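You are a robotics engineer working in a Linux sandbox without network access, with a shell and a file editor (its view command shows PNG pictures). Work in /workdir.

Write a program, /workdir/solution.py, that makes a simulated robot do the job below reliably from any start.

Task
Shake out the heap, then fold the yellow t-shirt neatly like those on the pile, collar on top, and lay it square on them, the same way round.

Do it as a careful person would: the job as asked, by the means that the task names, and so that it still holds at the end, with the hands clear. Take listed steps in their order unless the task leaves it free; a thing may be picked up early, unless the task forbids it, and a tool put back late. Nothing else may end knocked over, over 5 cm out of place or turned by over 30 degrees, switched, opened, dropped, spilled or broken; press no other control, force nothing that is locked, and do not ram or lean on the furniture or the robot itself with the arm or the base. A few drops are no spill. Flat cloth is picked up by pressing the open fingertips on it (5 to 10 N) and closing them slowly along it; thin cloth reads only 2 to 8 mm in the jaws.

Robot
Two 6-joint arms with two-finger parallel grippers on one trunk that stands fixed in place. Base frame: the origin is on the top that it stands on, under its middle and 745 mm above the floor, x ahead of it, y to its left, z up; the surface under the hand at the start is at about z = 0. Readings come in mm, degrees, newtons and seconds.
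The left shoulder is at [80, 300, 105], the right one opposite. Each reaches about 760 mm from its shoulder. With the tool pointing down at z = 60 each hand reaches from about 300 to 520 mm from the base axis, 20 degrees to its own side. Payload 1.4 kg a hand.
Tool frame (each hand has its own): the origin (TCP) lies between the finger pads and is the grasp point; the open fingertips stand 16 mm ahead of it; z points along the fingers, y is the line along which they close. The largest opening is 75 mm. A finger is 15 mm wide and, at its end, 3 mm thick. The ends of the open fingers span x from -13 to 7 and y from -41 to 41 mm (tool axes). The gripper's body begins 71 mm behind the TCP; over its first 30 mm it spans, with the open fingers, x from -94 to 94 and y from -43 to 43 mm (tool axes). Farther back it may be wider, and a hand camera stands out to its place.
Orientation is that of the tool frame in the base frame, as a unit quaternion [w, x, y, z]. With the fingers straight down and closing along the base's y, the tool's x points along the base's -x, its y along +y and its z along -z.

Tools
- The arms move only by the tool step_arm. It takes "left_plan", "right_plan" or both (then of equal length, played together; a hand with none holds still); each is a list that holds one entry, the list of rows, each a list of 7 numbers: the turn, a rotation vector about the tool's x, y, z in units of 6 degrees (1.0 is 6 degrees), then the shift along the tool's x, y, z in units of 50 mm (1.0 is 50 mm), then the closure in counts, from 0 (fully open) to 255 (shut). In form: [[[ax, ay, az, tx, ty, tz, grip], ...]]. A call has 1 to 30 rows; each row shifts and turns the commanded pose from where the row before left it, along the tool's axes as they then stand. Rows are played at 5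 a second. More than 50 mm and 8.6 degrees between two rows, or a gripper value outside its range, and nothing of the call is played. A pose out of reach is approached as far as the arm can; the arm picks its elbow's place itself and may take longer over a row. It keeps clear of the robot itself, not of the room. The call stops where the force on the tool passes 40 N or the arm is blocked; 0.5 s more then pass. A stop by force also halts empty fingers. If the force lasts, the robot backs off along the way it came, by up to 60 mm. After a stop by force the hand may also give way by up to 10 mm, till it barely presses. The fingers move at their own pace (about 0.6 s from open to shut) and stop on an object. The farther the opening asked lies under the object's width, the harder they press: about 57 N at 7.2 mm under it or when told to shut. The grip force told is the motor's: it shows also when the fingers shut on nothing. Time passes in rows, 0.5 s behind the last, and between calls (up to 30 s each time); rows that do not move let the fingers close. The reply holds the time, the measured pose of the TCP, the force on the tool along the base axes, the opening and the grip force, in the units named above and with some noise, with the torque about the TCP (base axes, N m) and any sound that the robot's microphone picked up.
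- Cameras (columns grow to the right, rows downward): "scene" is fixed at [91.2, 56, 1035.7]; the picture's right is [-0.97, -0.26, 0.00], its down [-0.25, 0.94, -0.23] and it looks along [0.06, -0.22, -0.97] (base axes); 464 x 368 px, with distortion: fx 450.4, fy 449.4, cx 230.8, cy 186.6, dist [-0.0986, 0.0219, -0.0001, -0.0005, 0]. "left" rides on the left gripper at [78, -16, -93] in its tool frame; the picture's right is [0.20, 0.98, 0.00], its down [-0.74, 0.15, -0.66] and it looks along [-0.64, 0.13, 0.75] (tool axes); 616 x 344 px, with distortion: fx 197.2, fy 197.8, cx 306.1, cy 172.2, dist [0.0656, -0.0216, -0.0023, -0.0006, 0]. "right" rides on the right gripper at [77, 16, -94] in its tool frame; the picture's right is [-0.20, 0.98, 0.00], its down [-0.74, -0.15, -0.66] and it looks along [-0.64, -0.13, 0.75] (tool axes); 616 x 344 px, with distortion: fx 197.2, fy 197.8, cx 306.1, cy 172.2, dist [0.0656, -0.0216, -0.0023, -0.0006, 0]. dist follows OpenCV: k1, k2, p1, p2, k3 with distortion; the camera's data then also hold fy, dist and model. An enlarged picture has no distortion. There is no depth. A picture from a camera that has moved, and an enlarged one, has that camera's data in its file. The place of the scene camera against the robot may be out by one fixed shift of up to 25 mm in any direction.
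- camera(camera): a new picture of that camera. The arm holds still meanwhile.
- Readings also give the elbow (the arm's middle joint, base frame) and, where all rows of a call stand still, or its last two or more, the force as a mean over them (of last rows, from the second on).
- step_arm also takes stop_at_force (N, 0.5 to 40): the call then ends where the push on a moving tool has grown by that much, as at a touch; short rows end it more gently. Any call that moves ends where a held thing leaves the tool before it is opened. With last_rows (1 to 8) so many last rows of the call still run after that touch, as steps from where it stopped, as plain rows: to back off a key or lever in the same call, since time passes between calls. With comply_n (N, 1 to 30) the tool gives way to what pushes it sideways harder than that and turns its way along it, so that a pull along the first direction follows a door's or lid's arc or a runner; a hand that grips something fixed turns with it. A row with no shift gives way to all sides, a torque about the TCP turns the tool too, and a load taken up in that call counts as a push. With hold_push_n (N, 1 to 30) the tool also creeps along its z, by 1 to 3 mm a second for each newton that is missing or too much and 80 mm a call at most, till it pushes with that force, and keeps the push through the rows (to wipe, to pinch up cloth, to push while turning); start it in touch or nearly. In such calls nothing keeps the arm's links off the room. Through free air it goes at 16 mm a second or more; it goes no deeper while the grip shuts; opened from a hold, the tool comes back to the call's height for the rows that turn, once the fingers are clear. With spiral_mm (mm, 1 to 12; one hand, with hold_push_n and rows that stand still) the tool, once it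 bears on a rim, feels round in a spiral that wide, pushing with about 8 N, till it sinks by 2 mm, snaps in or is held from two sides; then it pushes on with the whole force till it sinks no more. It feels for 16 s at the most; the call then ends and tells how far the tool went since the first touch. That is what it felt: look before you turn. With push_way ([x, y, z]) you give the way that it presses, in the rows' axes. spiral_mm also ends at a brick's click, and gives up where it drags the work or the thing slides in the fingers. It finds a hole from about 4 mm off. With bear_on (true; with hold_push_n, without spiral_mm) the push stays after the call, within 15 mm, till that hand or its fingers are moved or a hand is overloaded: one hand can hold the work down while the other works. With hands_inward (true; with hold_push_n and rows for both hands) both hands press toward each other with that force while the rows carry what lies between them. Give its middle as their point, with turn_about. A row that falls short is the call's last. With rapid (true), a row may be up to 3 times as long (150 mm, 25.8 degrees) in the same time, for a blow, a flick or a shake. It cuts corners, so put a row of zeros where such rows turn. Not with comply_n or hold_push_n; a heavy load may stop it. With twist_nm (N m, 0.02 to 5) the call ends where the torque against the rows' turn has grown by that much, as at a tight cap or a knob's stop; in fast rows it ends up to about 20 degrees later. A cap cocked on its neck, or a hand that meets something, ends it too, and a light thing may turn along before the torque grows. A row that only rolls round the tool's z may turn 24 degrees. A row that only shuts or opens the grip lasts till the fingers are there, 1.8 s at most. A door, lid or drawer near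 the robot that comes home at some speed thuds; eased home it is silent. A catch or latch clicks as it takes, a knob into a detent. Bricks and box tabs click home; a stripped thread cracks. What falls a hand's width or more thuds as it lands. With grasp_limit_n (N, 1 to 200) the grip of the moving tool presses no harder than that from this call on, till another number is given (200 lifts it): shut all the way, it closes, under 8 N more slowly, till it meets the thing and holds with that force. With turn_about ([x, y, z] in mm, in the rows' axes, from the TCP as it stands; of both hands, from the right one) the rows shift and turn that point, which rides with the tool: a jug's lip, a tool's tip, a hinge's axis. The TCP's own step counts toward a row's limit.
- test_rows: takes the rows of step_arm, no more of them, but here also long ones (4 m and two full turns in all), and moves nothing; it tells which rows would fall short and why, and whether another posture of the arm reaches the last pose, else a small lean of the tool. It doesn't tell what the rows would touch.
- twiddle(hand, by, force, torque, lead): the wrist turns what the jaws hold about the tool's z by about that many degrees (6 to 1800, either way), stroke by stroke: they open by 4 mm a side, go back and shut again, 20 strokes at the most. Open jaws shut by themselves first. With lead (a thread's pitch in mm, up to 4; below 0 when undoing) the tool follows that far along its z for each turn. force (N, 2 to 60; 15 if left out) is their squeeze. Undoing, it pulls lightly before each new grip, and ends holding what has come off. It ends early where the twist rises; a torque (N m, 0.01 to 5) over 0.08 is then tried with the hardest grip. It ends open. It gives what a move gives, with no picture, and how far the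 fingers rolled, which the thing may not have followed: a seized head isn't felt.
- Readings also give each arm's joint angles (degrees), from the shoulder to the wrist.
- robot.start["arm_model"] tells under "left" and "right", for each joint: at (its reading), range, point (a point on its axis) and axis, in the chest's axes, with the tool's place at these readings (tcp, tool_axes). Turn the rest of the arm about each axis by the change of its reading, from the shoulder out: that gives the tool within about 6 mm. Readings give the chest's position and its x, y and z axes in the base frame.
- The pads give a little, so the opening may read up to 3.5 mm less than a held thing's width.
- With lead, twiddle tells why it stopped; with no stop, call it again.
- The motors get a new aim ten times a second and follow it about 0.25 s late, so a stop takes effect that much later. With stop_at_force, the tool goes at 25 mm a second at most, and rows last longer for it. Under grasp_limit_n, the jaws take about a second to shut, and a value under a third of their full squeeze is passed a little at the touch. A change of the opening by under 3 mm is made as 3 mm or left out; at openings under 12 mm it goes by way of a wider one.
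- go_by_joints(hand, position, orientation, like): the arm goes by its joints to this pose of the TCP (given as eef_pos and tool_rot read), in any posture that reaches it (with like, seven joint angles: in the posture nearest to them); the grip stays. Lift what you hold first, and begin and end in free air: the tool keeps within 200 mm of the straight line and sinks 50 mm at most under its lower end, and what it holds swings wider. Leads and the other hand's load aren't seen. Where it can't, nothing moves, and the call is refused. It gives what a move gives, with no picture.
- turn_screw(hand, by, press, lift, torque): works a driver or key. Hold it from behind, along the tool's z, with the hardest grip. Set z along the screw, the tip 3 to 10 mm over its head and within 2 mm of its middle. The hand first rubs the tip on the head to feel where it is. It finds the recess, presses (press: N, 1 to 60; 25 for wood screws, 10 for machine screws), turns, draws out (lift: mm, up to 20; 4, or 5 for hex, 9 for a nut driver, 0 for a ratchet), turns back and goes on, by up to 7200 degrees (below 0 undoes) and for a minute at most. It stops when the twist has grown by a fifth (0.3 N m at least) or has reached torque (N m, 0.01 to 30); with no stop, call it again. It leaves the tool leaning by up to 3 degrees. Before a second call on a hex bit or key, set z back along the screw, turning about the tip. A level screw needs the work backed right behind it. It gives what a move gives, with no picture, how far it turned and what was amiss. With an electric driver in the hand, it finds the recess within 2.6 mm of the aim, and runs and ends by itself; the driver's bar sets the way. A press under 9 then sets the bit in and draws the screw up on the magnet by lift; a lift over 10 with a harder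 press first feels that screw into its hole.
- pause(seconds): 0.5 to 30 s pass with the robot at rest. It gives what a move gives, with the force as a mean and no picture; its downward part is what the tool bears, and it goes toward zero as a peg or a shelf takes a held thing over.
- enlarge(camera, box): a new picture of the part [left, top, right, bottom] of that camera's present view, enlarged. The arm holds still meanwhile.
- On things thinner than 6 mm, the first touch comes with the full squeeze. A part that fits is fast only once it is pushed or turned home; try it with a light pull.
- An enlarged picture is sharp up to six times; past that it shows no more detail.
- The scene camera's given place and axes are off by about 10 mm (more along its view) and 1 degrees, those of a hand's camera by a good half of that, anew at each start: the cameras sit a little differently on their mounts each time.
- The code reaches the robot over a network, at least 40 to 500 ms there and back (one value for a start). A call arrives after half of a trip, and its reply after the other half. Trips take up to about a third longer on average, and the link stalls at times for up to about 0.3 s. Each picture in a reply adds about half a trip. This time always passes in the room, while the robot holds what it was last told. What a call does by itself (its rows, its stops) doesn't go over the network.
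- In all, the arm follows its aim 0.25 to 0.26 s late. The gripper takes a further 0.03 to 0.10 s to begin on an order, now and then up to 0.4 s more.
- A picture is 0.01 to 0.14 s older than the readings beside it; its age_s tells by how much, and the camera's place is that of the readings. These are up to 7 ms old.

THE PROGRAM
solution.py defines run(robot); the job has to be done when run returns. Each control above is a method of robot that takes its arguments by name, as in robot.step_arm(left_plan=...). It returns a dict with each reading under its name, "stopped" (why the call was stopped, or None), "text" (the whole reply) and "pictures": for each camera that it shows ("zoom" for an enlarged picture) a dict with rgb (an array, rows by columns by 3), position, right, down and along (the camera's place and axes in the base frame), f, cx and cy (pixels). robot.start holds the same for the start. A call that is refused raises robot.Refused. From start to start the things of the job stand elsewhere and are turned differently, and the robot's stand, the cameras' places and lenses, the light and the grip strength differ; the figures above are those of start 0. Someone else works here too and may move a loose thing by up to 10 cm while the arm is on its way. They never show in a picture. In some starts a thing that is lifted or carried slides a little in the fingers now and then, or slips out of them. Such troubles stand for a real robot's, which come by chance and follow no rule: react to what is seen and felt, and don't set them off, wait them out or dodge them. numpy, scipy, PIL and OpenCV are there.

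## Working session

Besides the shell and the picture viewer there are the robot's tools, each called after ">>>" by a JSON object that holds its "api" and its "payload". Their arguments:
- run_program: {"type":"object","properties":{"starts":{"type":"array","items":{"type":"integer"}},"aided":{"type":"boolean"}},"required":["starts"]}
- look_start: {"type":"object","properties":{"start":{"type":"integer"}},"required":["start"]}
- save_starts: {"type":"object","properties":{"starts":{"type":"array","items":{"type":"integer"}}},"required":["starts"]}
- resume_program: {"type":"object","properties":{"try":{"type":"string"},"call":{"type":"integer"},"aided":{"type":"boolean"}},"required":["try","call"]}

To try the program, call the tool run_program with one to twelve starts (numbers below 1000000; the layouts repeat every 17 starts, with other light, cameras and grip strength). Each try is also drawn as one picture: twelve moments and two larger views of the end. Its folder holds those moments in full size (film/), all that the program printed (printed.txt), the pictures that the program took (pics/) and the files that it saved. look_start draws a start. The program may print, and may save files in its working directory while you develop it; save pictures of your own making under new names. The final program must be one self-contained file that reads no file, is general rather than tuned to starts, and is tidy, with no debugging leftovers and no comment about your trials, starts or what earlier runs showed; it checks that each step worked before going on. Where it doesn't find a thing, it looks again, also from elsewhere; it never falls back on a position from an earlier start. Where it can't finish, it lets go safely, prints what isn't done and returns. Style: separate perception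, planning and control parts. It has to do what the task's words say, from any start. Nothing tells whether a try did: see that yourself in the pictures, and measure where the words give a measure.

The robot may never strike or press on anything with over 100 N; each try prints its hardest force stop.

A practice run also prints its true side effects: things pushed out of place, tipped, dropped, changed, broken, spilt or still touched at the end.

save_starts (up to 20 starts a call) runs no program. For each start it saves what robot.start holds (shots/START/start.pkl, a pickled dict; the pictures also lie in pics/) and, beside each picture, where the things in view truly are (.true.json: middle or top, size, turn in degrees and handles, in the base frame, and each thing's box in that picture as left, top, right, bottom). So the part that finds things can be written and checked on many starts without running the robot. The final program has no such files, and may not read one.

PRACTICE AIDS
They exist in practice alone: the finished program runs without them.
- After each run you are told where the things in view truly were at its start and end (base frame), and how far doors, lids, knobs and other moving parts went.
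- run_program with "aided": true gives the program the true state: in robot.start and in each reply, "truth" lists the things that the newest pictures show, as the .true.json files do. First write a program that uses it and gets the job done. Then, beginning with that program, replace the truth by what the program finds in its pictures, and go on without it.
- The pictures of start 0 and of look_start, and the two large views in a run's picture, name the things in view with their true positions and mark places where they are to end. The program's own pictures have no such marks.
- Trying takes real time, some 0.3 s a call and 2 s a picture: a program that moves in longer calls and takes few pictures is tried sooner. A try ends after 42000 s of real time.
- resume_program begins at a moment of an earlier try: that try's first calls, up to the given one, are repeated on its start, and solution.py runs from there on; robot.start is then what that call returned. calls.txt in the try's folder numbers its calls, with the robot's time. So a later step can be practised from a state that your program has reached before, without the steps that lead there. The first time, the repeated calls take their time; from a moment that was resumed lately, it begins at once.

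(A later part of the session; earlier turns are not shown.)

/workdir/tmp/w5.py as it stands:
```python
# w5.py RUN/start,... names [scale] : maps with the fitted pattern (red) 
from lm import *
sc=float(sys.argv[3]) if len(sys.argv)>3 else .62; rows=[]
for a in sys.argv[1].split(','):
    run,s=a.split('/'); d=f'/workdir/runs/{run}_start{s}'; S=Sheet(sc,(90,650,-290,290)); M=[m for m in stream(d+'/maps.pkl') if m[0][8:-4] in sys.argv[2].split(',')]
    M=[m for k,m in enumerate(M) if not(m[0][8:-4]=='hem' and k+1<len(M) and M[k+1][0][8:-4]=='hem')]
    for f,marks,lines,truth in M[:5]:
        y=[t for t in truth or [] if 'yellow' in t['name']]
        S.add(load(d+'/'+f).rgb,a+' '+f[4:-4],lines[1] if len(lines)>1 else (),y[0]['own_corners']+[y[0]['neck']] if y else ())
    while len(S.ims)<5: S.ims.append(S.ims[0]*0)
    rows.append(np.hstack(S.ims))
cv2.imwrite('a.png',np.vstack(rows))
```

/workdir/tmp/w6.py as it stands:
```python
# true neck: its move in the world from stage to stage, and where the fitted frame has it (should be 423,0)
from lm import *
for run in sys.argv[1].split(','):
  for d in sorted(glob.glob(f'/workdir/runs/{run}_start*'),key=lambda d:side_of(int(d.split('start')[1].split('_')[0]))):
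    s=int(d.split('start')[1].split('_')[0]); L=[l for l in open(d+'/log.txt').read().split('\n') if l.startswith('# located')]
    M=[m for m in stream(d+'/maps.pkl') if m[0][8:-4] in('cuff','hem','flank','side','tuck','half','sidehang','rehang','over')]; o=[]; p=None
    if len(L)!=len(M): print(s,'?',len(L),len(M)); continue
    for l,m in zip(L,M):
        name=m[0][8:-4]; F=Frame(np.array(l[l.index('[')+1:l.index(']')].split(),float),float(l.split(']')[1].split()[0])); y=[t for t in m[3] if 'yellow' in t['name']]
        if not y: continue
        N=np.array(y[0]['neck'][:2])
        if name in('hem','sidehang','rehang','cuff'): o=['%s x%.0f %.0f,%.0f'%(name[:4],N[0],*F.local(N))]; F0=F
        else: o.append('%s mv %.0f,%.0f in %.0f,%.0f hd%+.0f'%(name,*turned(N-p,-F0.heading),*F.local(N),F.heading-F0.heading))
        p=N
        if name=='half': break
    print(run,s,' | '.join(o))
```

View /workdir/tmp/a.png

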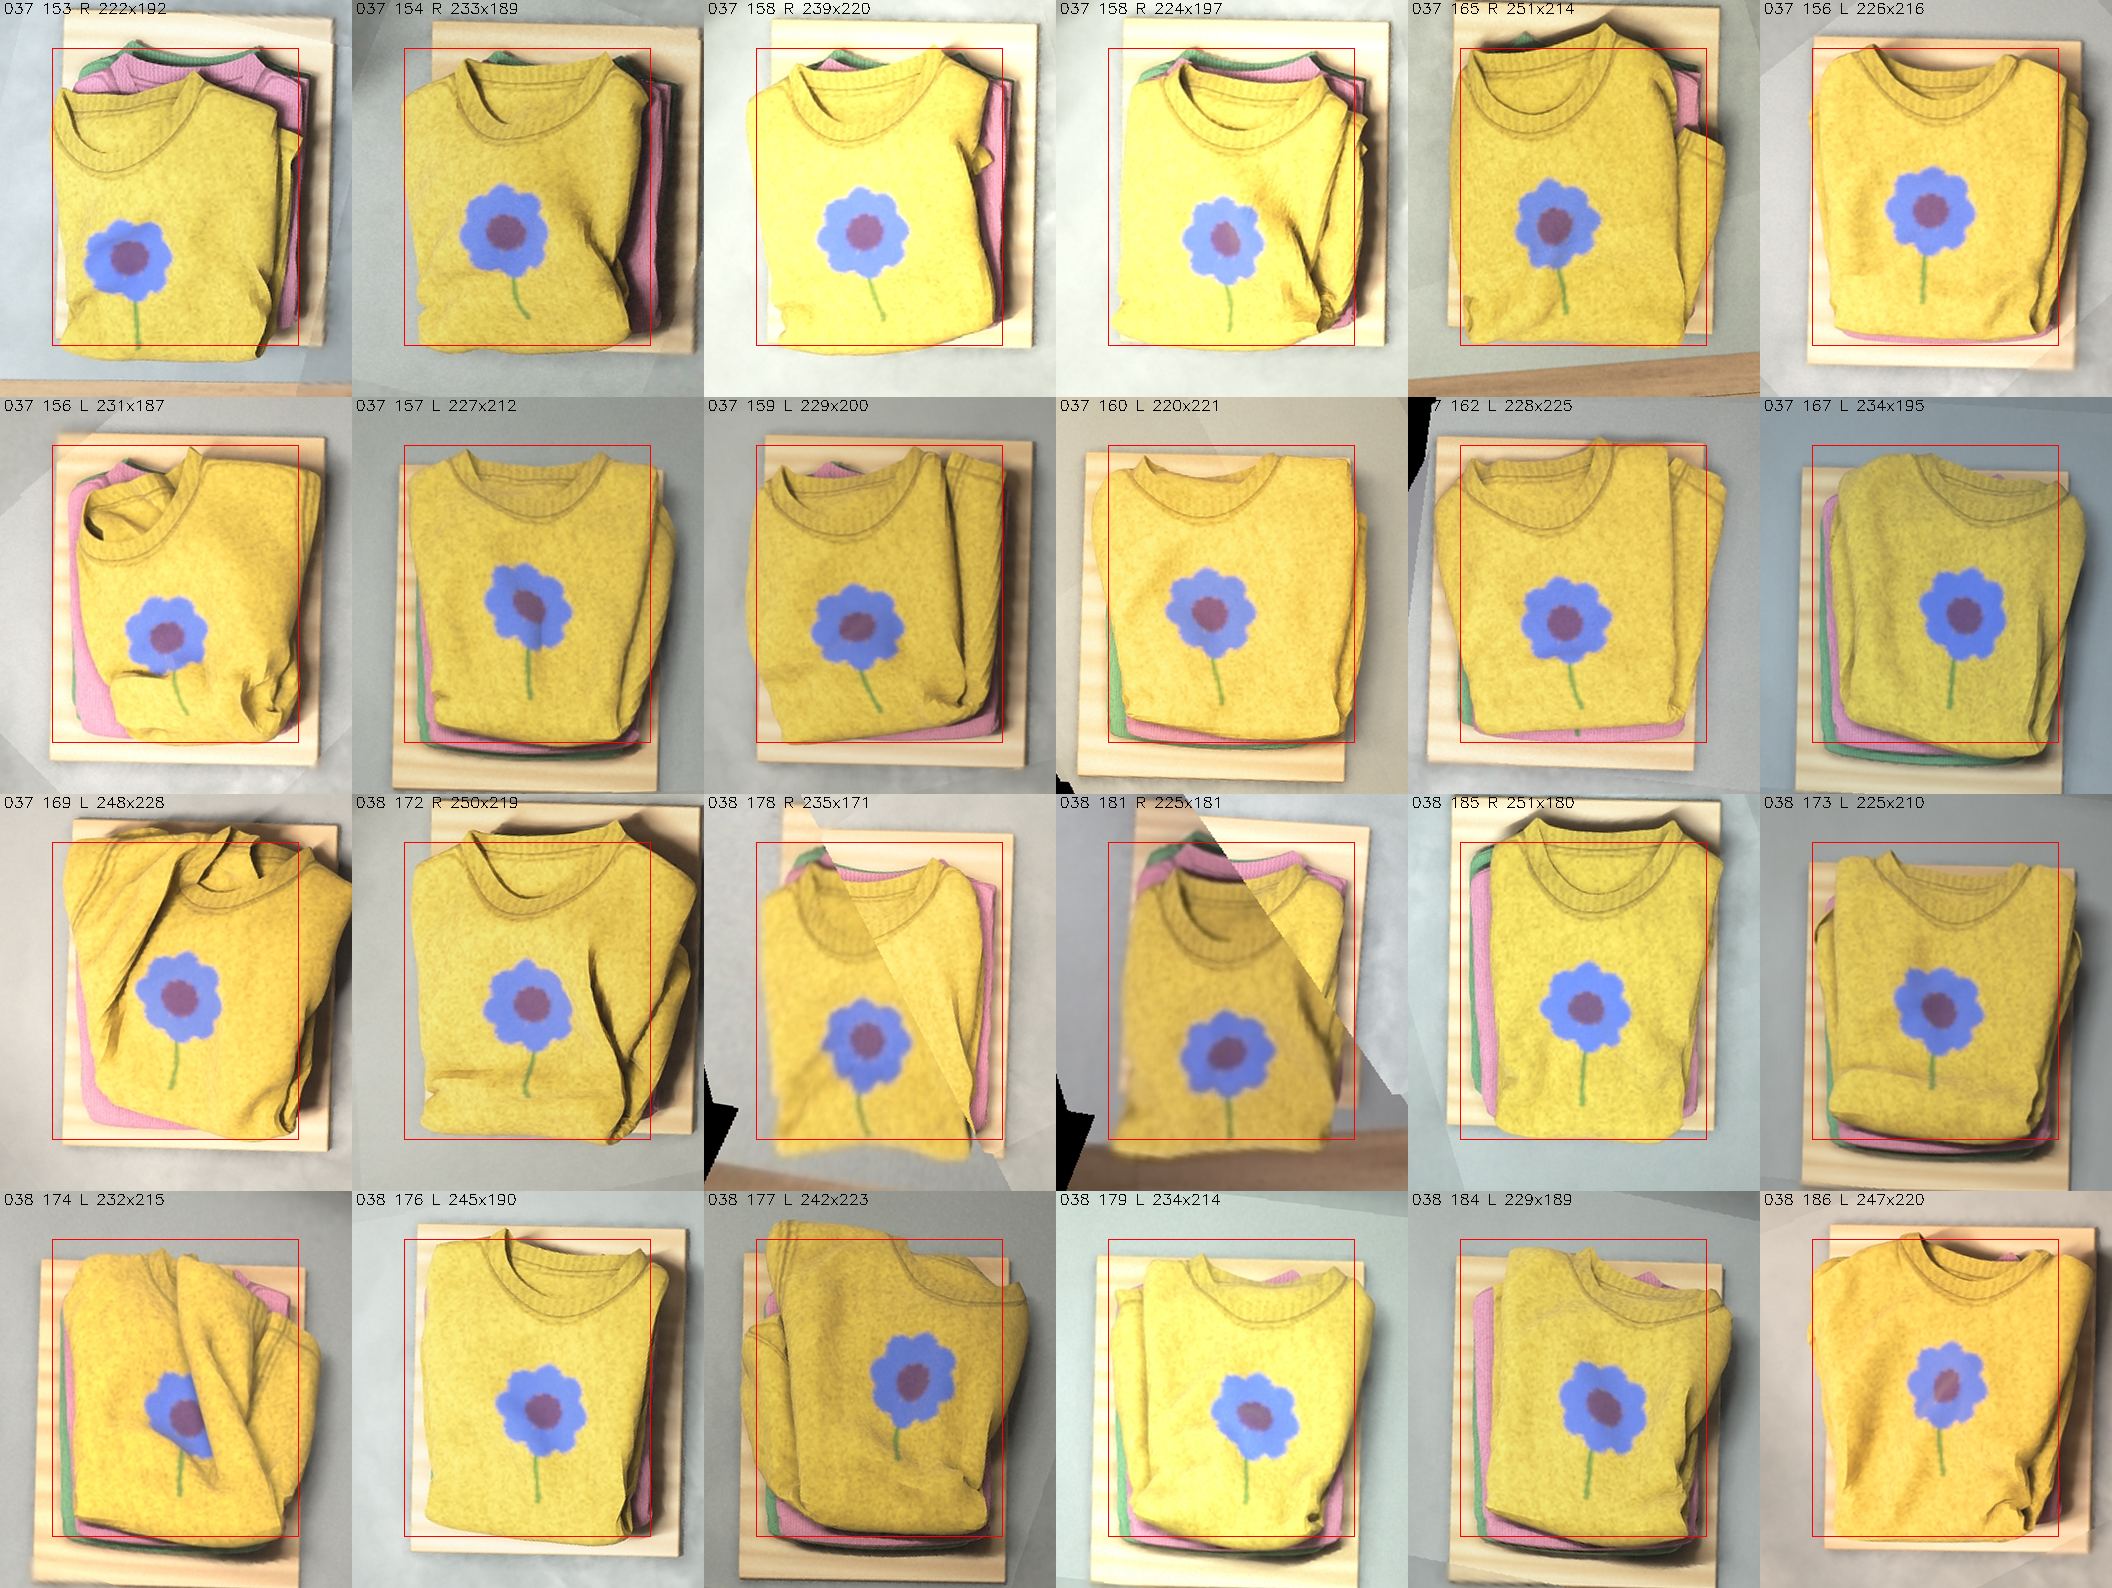

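```bash
cd /workdir/tmp; python w6.py 037,038,040 | cut -c1-260; python w5.py 040/187,040/189,040/192,040/199,038/172,038/178,038/181,038/185 hem,side,tuck,half .55
```

```text
037 158 hem x569 423,4 | side mv -11,-20 in 417,-14 hd-1 | side mv -10,16 in 424,-10 hd+4 | tuck mv -2,-8 in 426,-3 hd-6 | half mv -9,-1 in 428,-3 hd-5
037 153 hem x571 411,9 | side mv 0,-13 in 415,-30 hd+1 | side mv -1,2 in 414,-30 hd+2 | half mv 3,4 in 405,-36 hd+7
037 154 hem x571 428,-2 | side mv -14,-10 in 419,-6 hd-2 | side mv -10,11 in 426,4 hd+0 | half mv 3,0 in 428,2 hd-1
037 165 hem x571 433,14 | side mv -4,-16 in 431,4 hd-1 | side mv -3,8 in 432,-7 hd+3 | tuck mv 3,1 in 435,-5 hd+4 | half mv 2,5 in 427,-6 hd+8
037 157 reha x298 413,-16 | side mv -2,11 in 413,-8 hd+1 | tuck mv 0,0 in 413,-5 hd-1 | half mv 2,-5 in 418,-1 hd-4
037 159 reha x328 424,-14 | side mv 0,20 in 427,-2 hd+3 | half mv -10,-6 in 419,-16 hd+5
037 167 reha x306 404,-19 | side mv 1,11 in 412,-9 hd+1 | half mv 0,0 in 413,-6 hd+0
037 169 side x301 422,-5 | side mv -2,8 in 420,-3 hd+2 | tuck mv -2,-2 in 420,3 hd-2 | half mv -1,-9 in 420,-5 hd+0
037 162 reha x336 412,-3 | side mv 2,4 in 416,7 hd-0 | tuck mv -1,-2 in 411,10 hd-4 | half mv 1,-8 in 410,-8 hd-4
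037 160 side x293 422,-9 | side mv 2,3 in 429,-9 hd+6 | half mv -0,-8 in 425,0 hd+4
037 163 side x315 420,-4 | side mv -1,18 in 424,0 hd+3 | half mv -36,-16 in 424,2 hd+4
037 156 side x308 415,-2 | side mv -3,7 in 416,-5 hd+3 | half mv 2,-10 in 411,-0 hd-2
038 178 hem x585 424,1 | side mv -15,-15 in 413,-11 hd-1 | side mv -6,16 in 417,-4 hd+1 | half mv 2,4 in 413,2 hd+2
038 185 hem x576 431,-5 | side mv -13,-13 in 421,-16 hd+0 | side mv -6,8 in 425,-22 hd+3 | half mv 6,1 in 425,-13 hd-0
038 172 hem x568 416,21 | side mv -5,-8 in 420,15 hd-1 | side mv -16,15 in 417,26 hd+1 | tuck mv -3,-9 in 416,25 hd-1 | half mv -4,-1 in 411,25 hd-2
038 181 hem x561 425,12 | side mv -20,-17 in 411,-5 hd+0 | side mv -2,4 in 419,-0 hd+0 | tuck mv -3,12 in 418,-2 hd+3 | half mv 5,3 in 411,12 hd-3
038 177 reha x309 425,-5 | side mv -3,16 in 429,3 hd+2 | half mv 11,-6 in 435,11 hd-2
038 184 reha x304 420,-19 | side mv -3,12 in 422,-7 hd-0 | half mv -5,-3 in 416,0 hd+0
038 179 reha x314 409,-13 | side mv -0,21 in 419,2 hd+2 | half mv -7,2 in 413,13 hd+3
038 186 reha x310 401,-1 | side mv -3,12 in 410,6 hd+1 | half mv -1,0 in 411,6 hd+1
038 180 side x308 427,-0 | side mv -2,6 in 430,11 hd+0 | half mv 1,-8 in 426,9 hd-2
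038 174 reha x315 414,-9 | side mv -3,12 in 415,1 hd+1 | half mv 3,-3 in 418,7 hd+0
038 176 reha x307 426,-20 | side mv -1,13 in 427,-10 hd+1 | half mv 4,-8 in 427,-11 hd-1
038 173 side x301 414,-16 | side mv -1,15 in 417,-11 hd+2 | half mv -2,-7 in 414,-2 hd-3
040 187 hem x574 405,13 | side mv -0,-2 in 408,21 hd-1 | side mv 1,9 in 421,18 hd+4 | tuck mv -7,13 in 433,28 hd+8 | half mv 2,-4 in 424,27 hd+8
040 189 hem x569 409,17 | side mv -6,-24 in 409,-0 hd-2 | side mv -12,17 in 411,12 hd-1 | half mv 5,-4 in 413,8 hd-1
040 199 hem x571 398,11 | side mv 2,-4 in 401,6 hd-0 | side mv 5,12 in 414,20 hd+3 | tuck mv -2,1 in 409,25 hd+5 | half mv -3,6 in 390,21 hd+12
040 188 cuff x288 220,-44
040 192 hem x572 396,12 | side mv 1,-8 in 402,10 hd-1 | side mv 2,10 in 416,14 hd+3 | tuck mv -0,-4 in 411,6 hd+5 | half mv 1,1 in 411,-6 hd+13
040 203 side x275 408,-10 | side mv -2,7 in 409,-4 hd+1 | half mv 3,-6 in 410,-3 hd-1
040 193 reha x282 428,-24 | side mv -1,6 in 428,-17 hd-0 | half mv -3,-9 in 426,-19 hd-5
040 190 side x294 413,-5 | side mv -3,3 in 415,2 hd-0 | half mv -1,-6 in 411,2 hd+3
040 191 reha x290 409,-19 | side mv -1,9 in 411,-12 hd+0 | half mv -1,-5 in 412,-13 hd-3
040 197 reha x280 409,-15 | side mv 4,21 in 415,-7 hd+2 | side mv 1,5 in 419,-4 hd+3 | half mv 3,-15 in 419,-1 hd-2
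040 194 side x304 420,-6 | side mv -1,6 in 417,-2 hd+1 | half mv 5,-12 in 412,8 hd-2
040 196 side x295 410,-8 | side mv -2,10 in 417,-5 hd+1 | half mv -1,-8 in 412,3 hd-3
```

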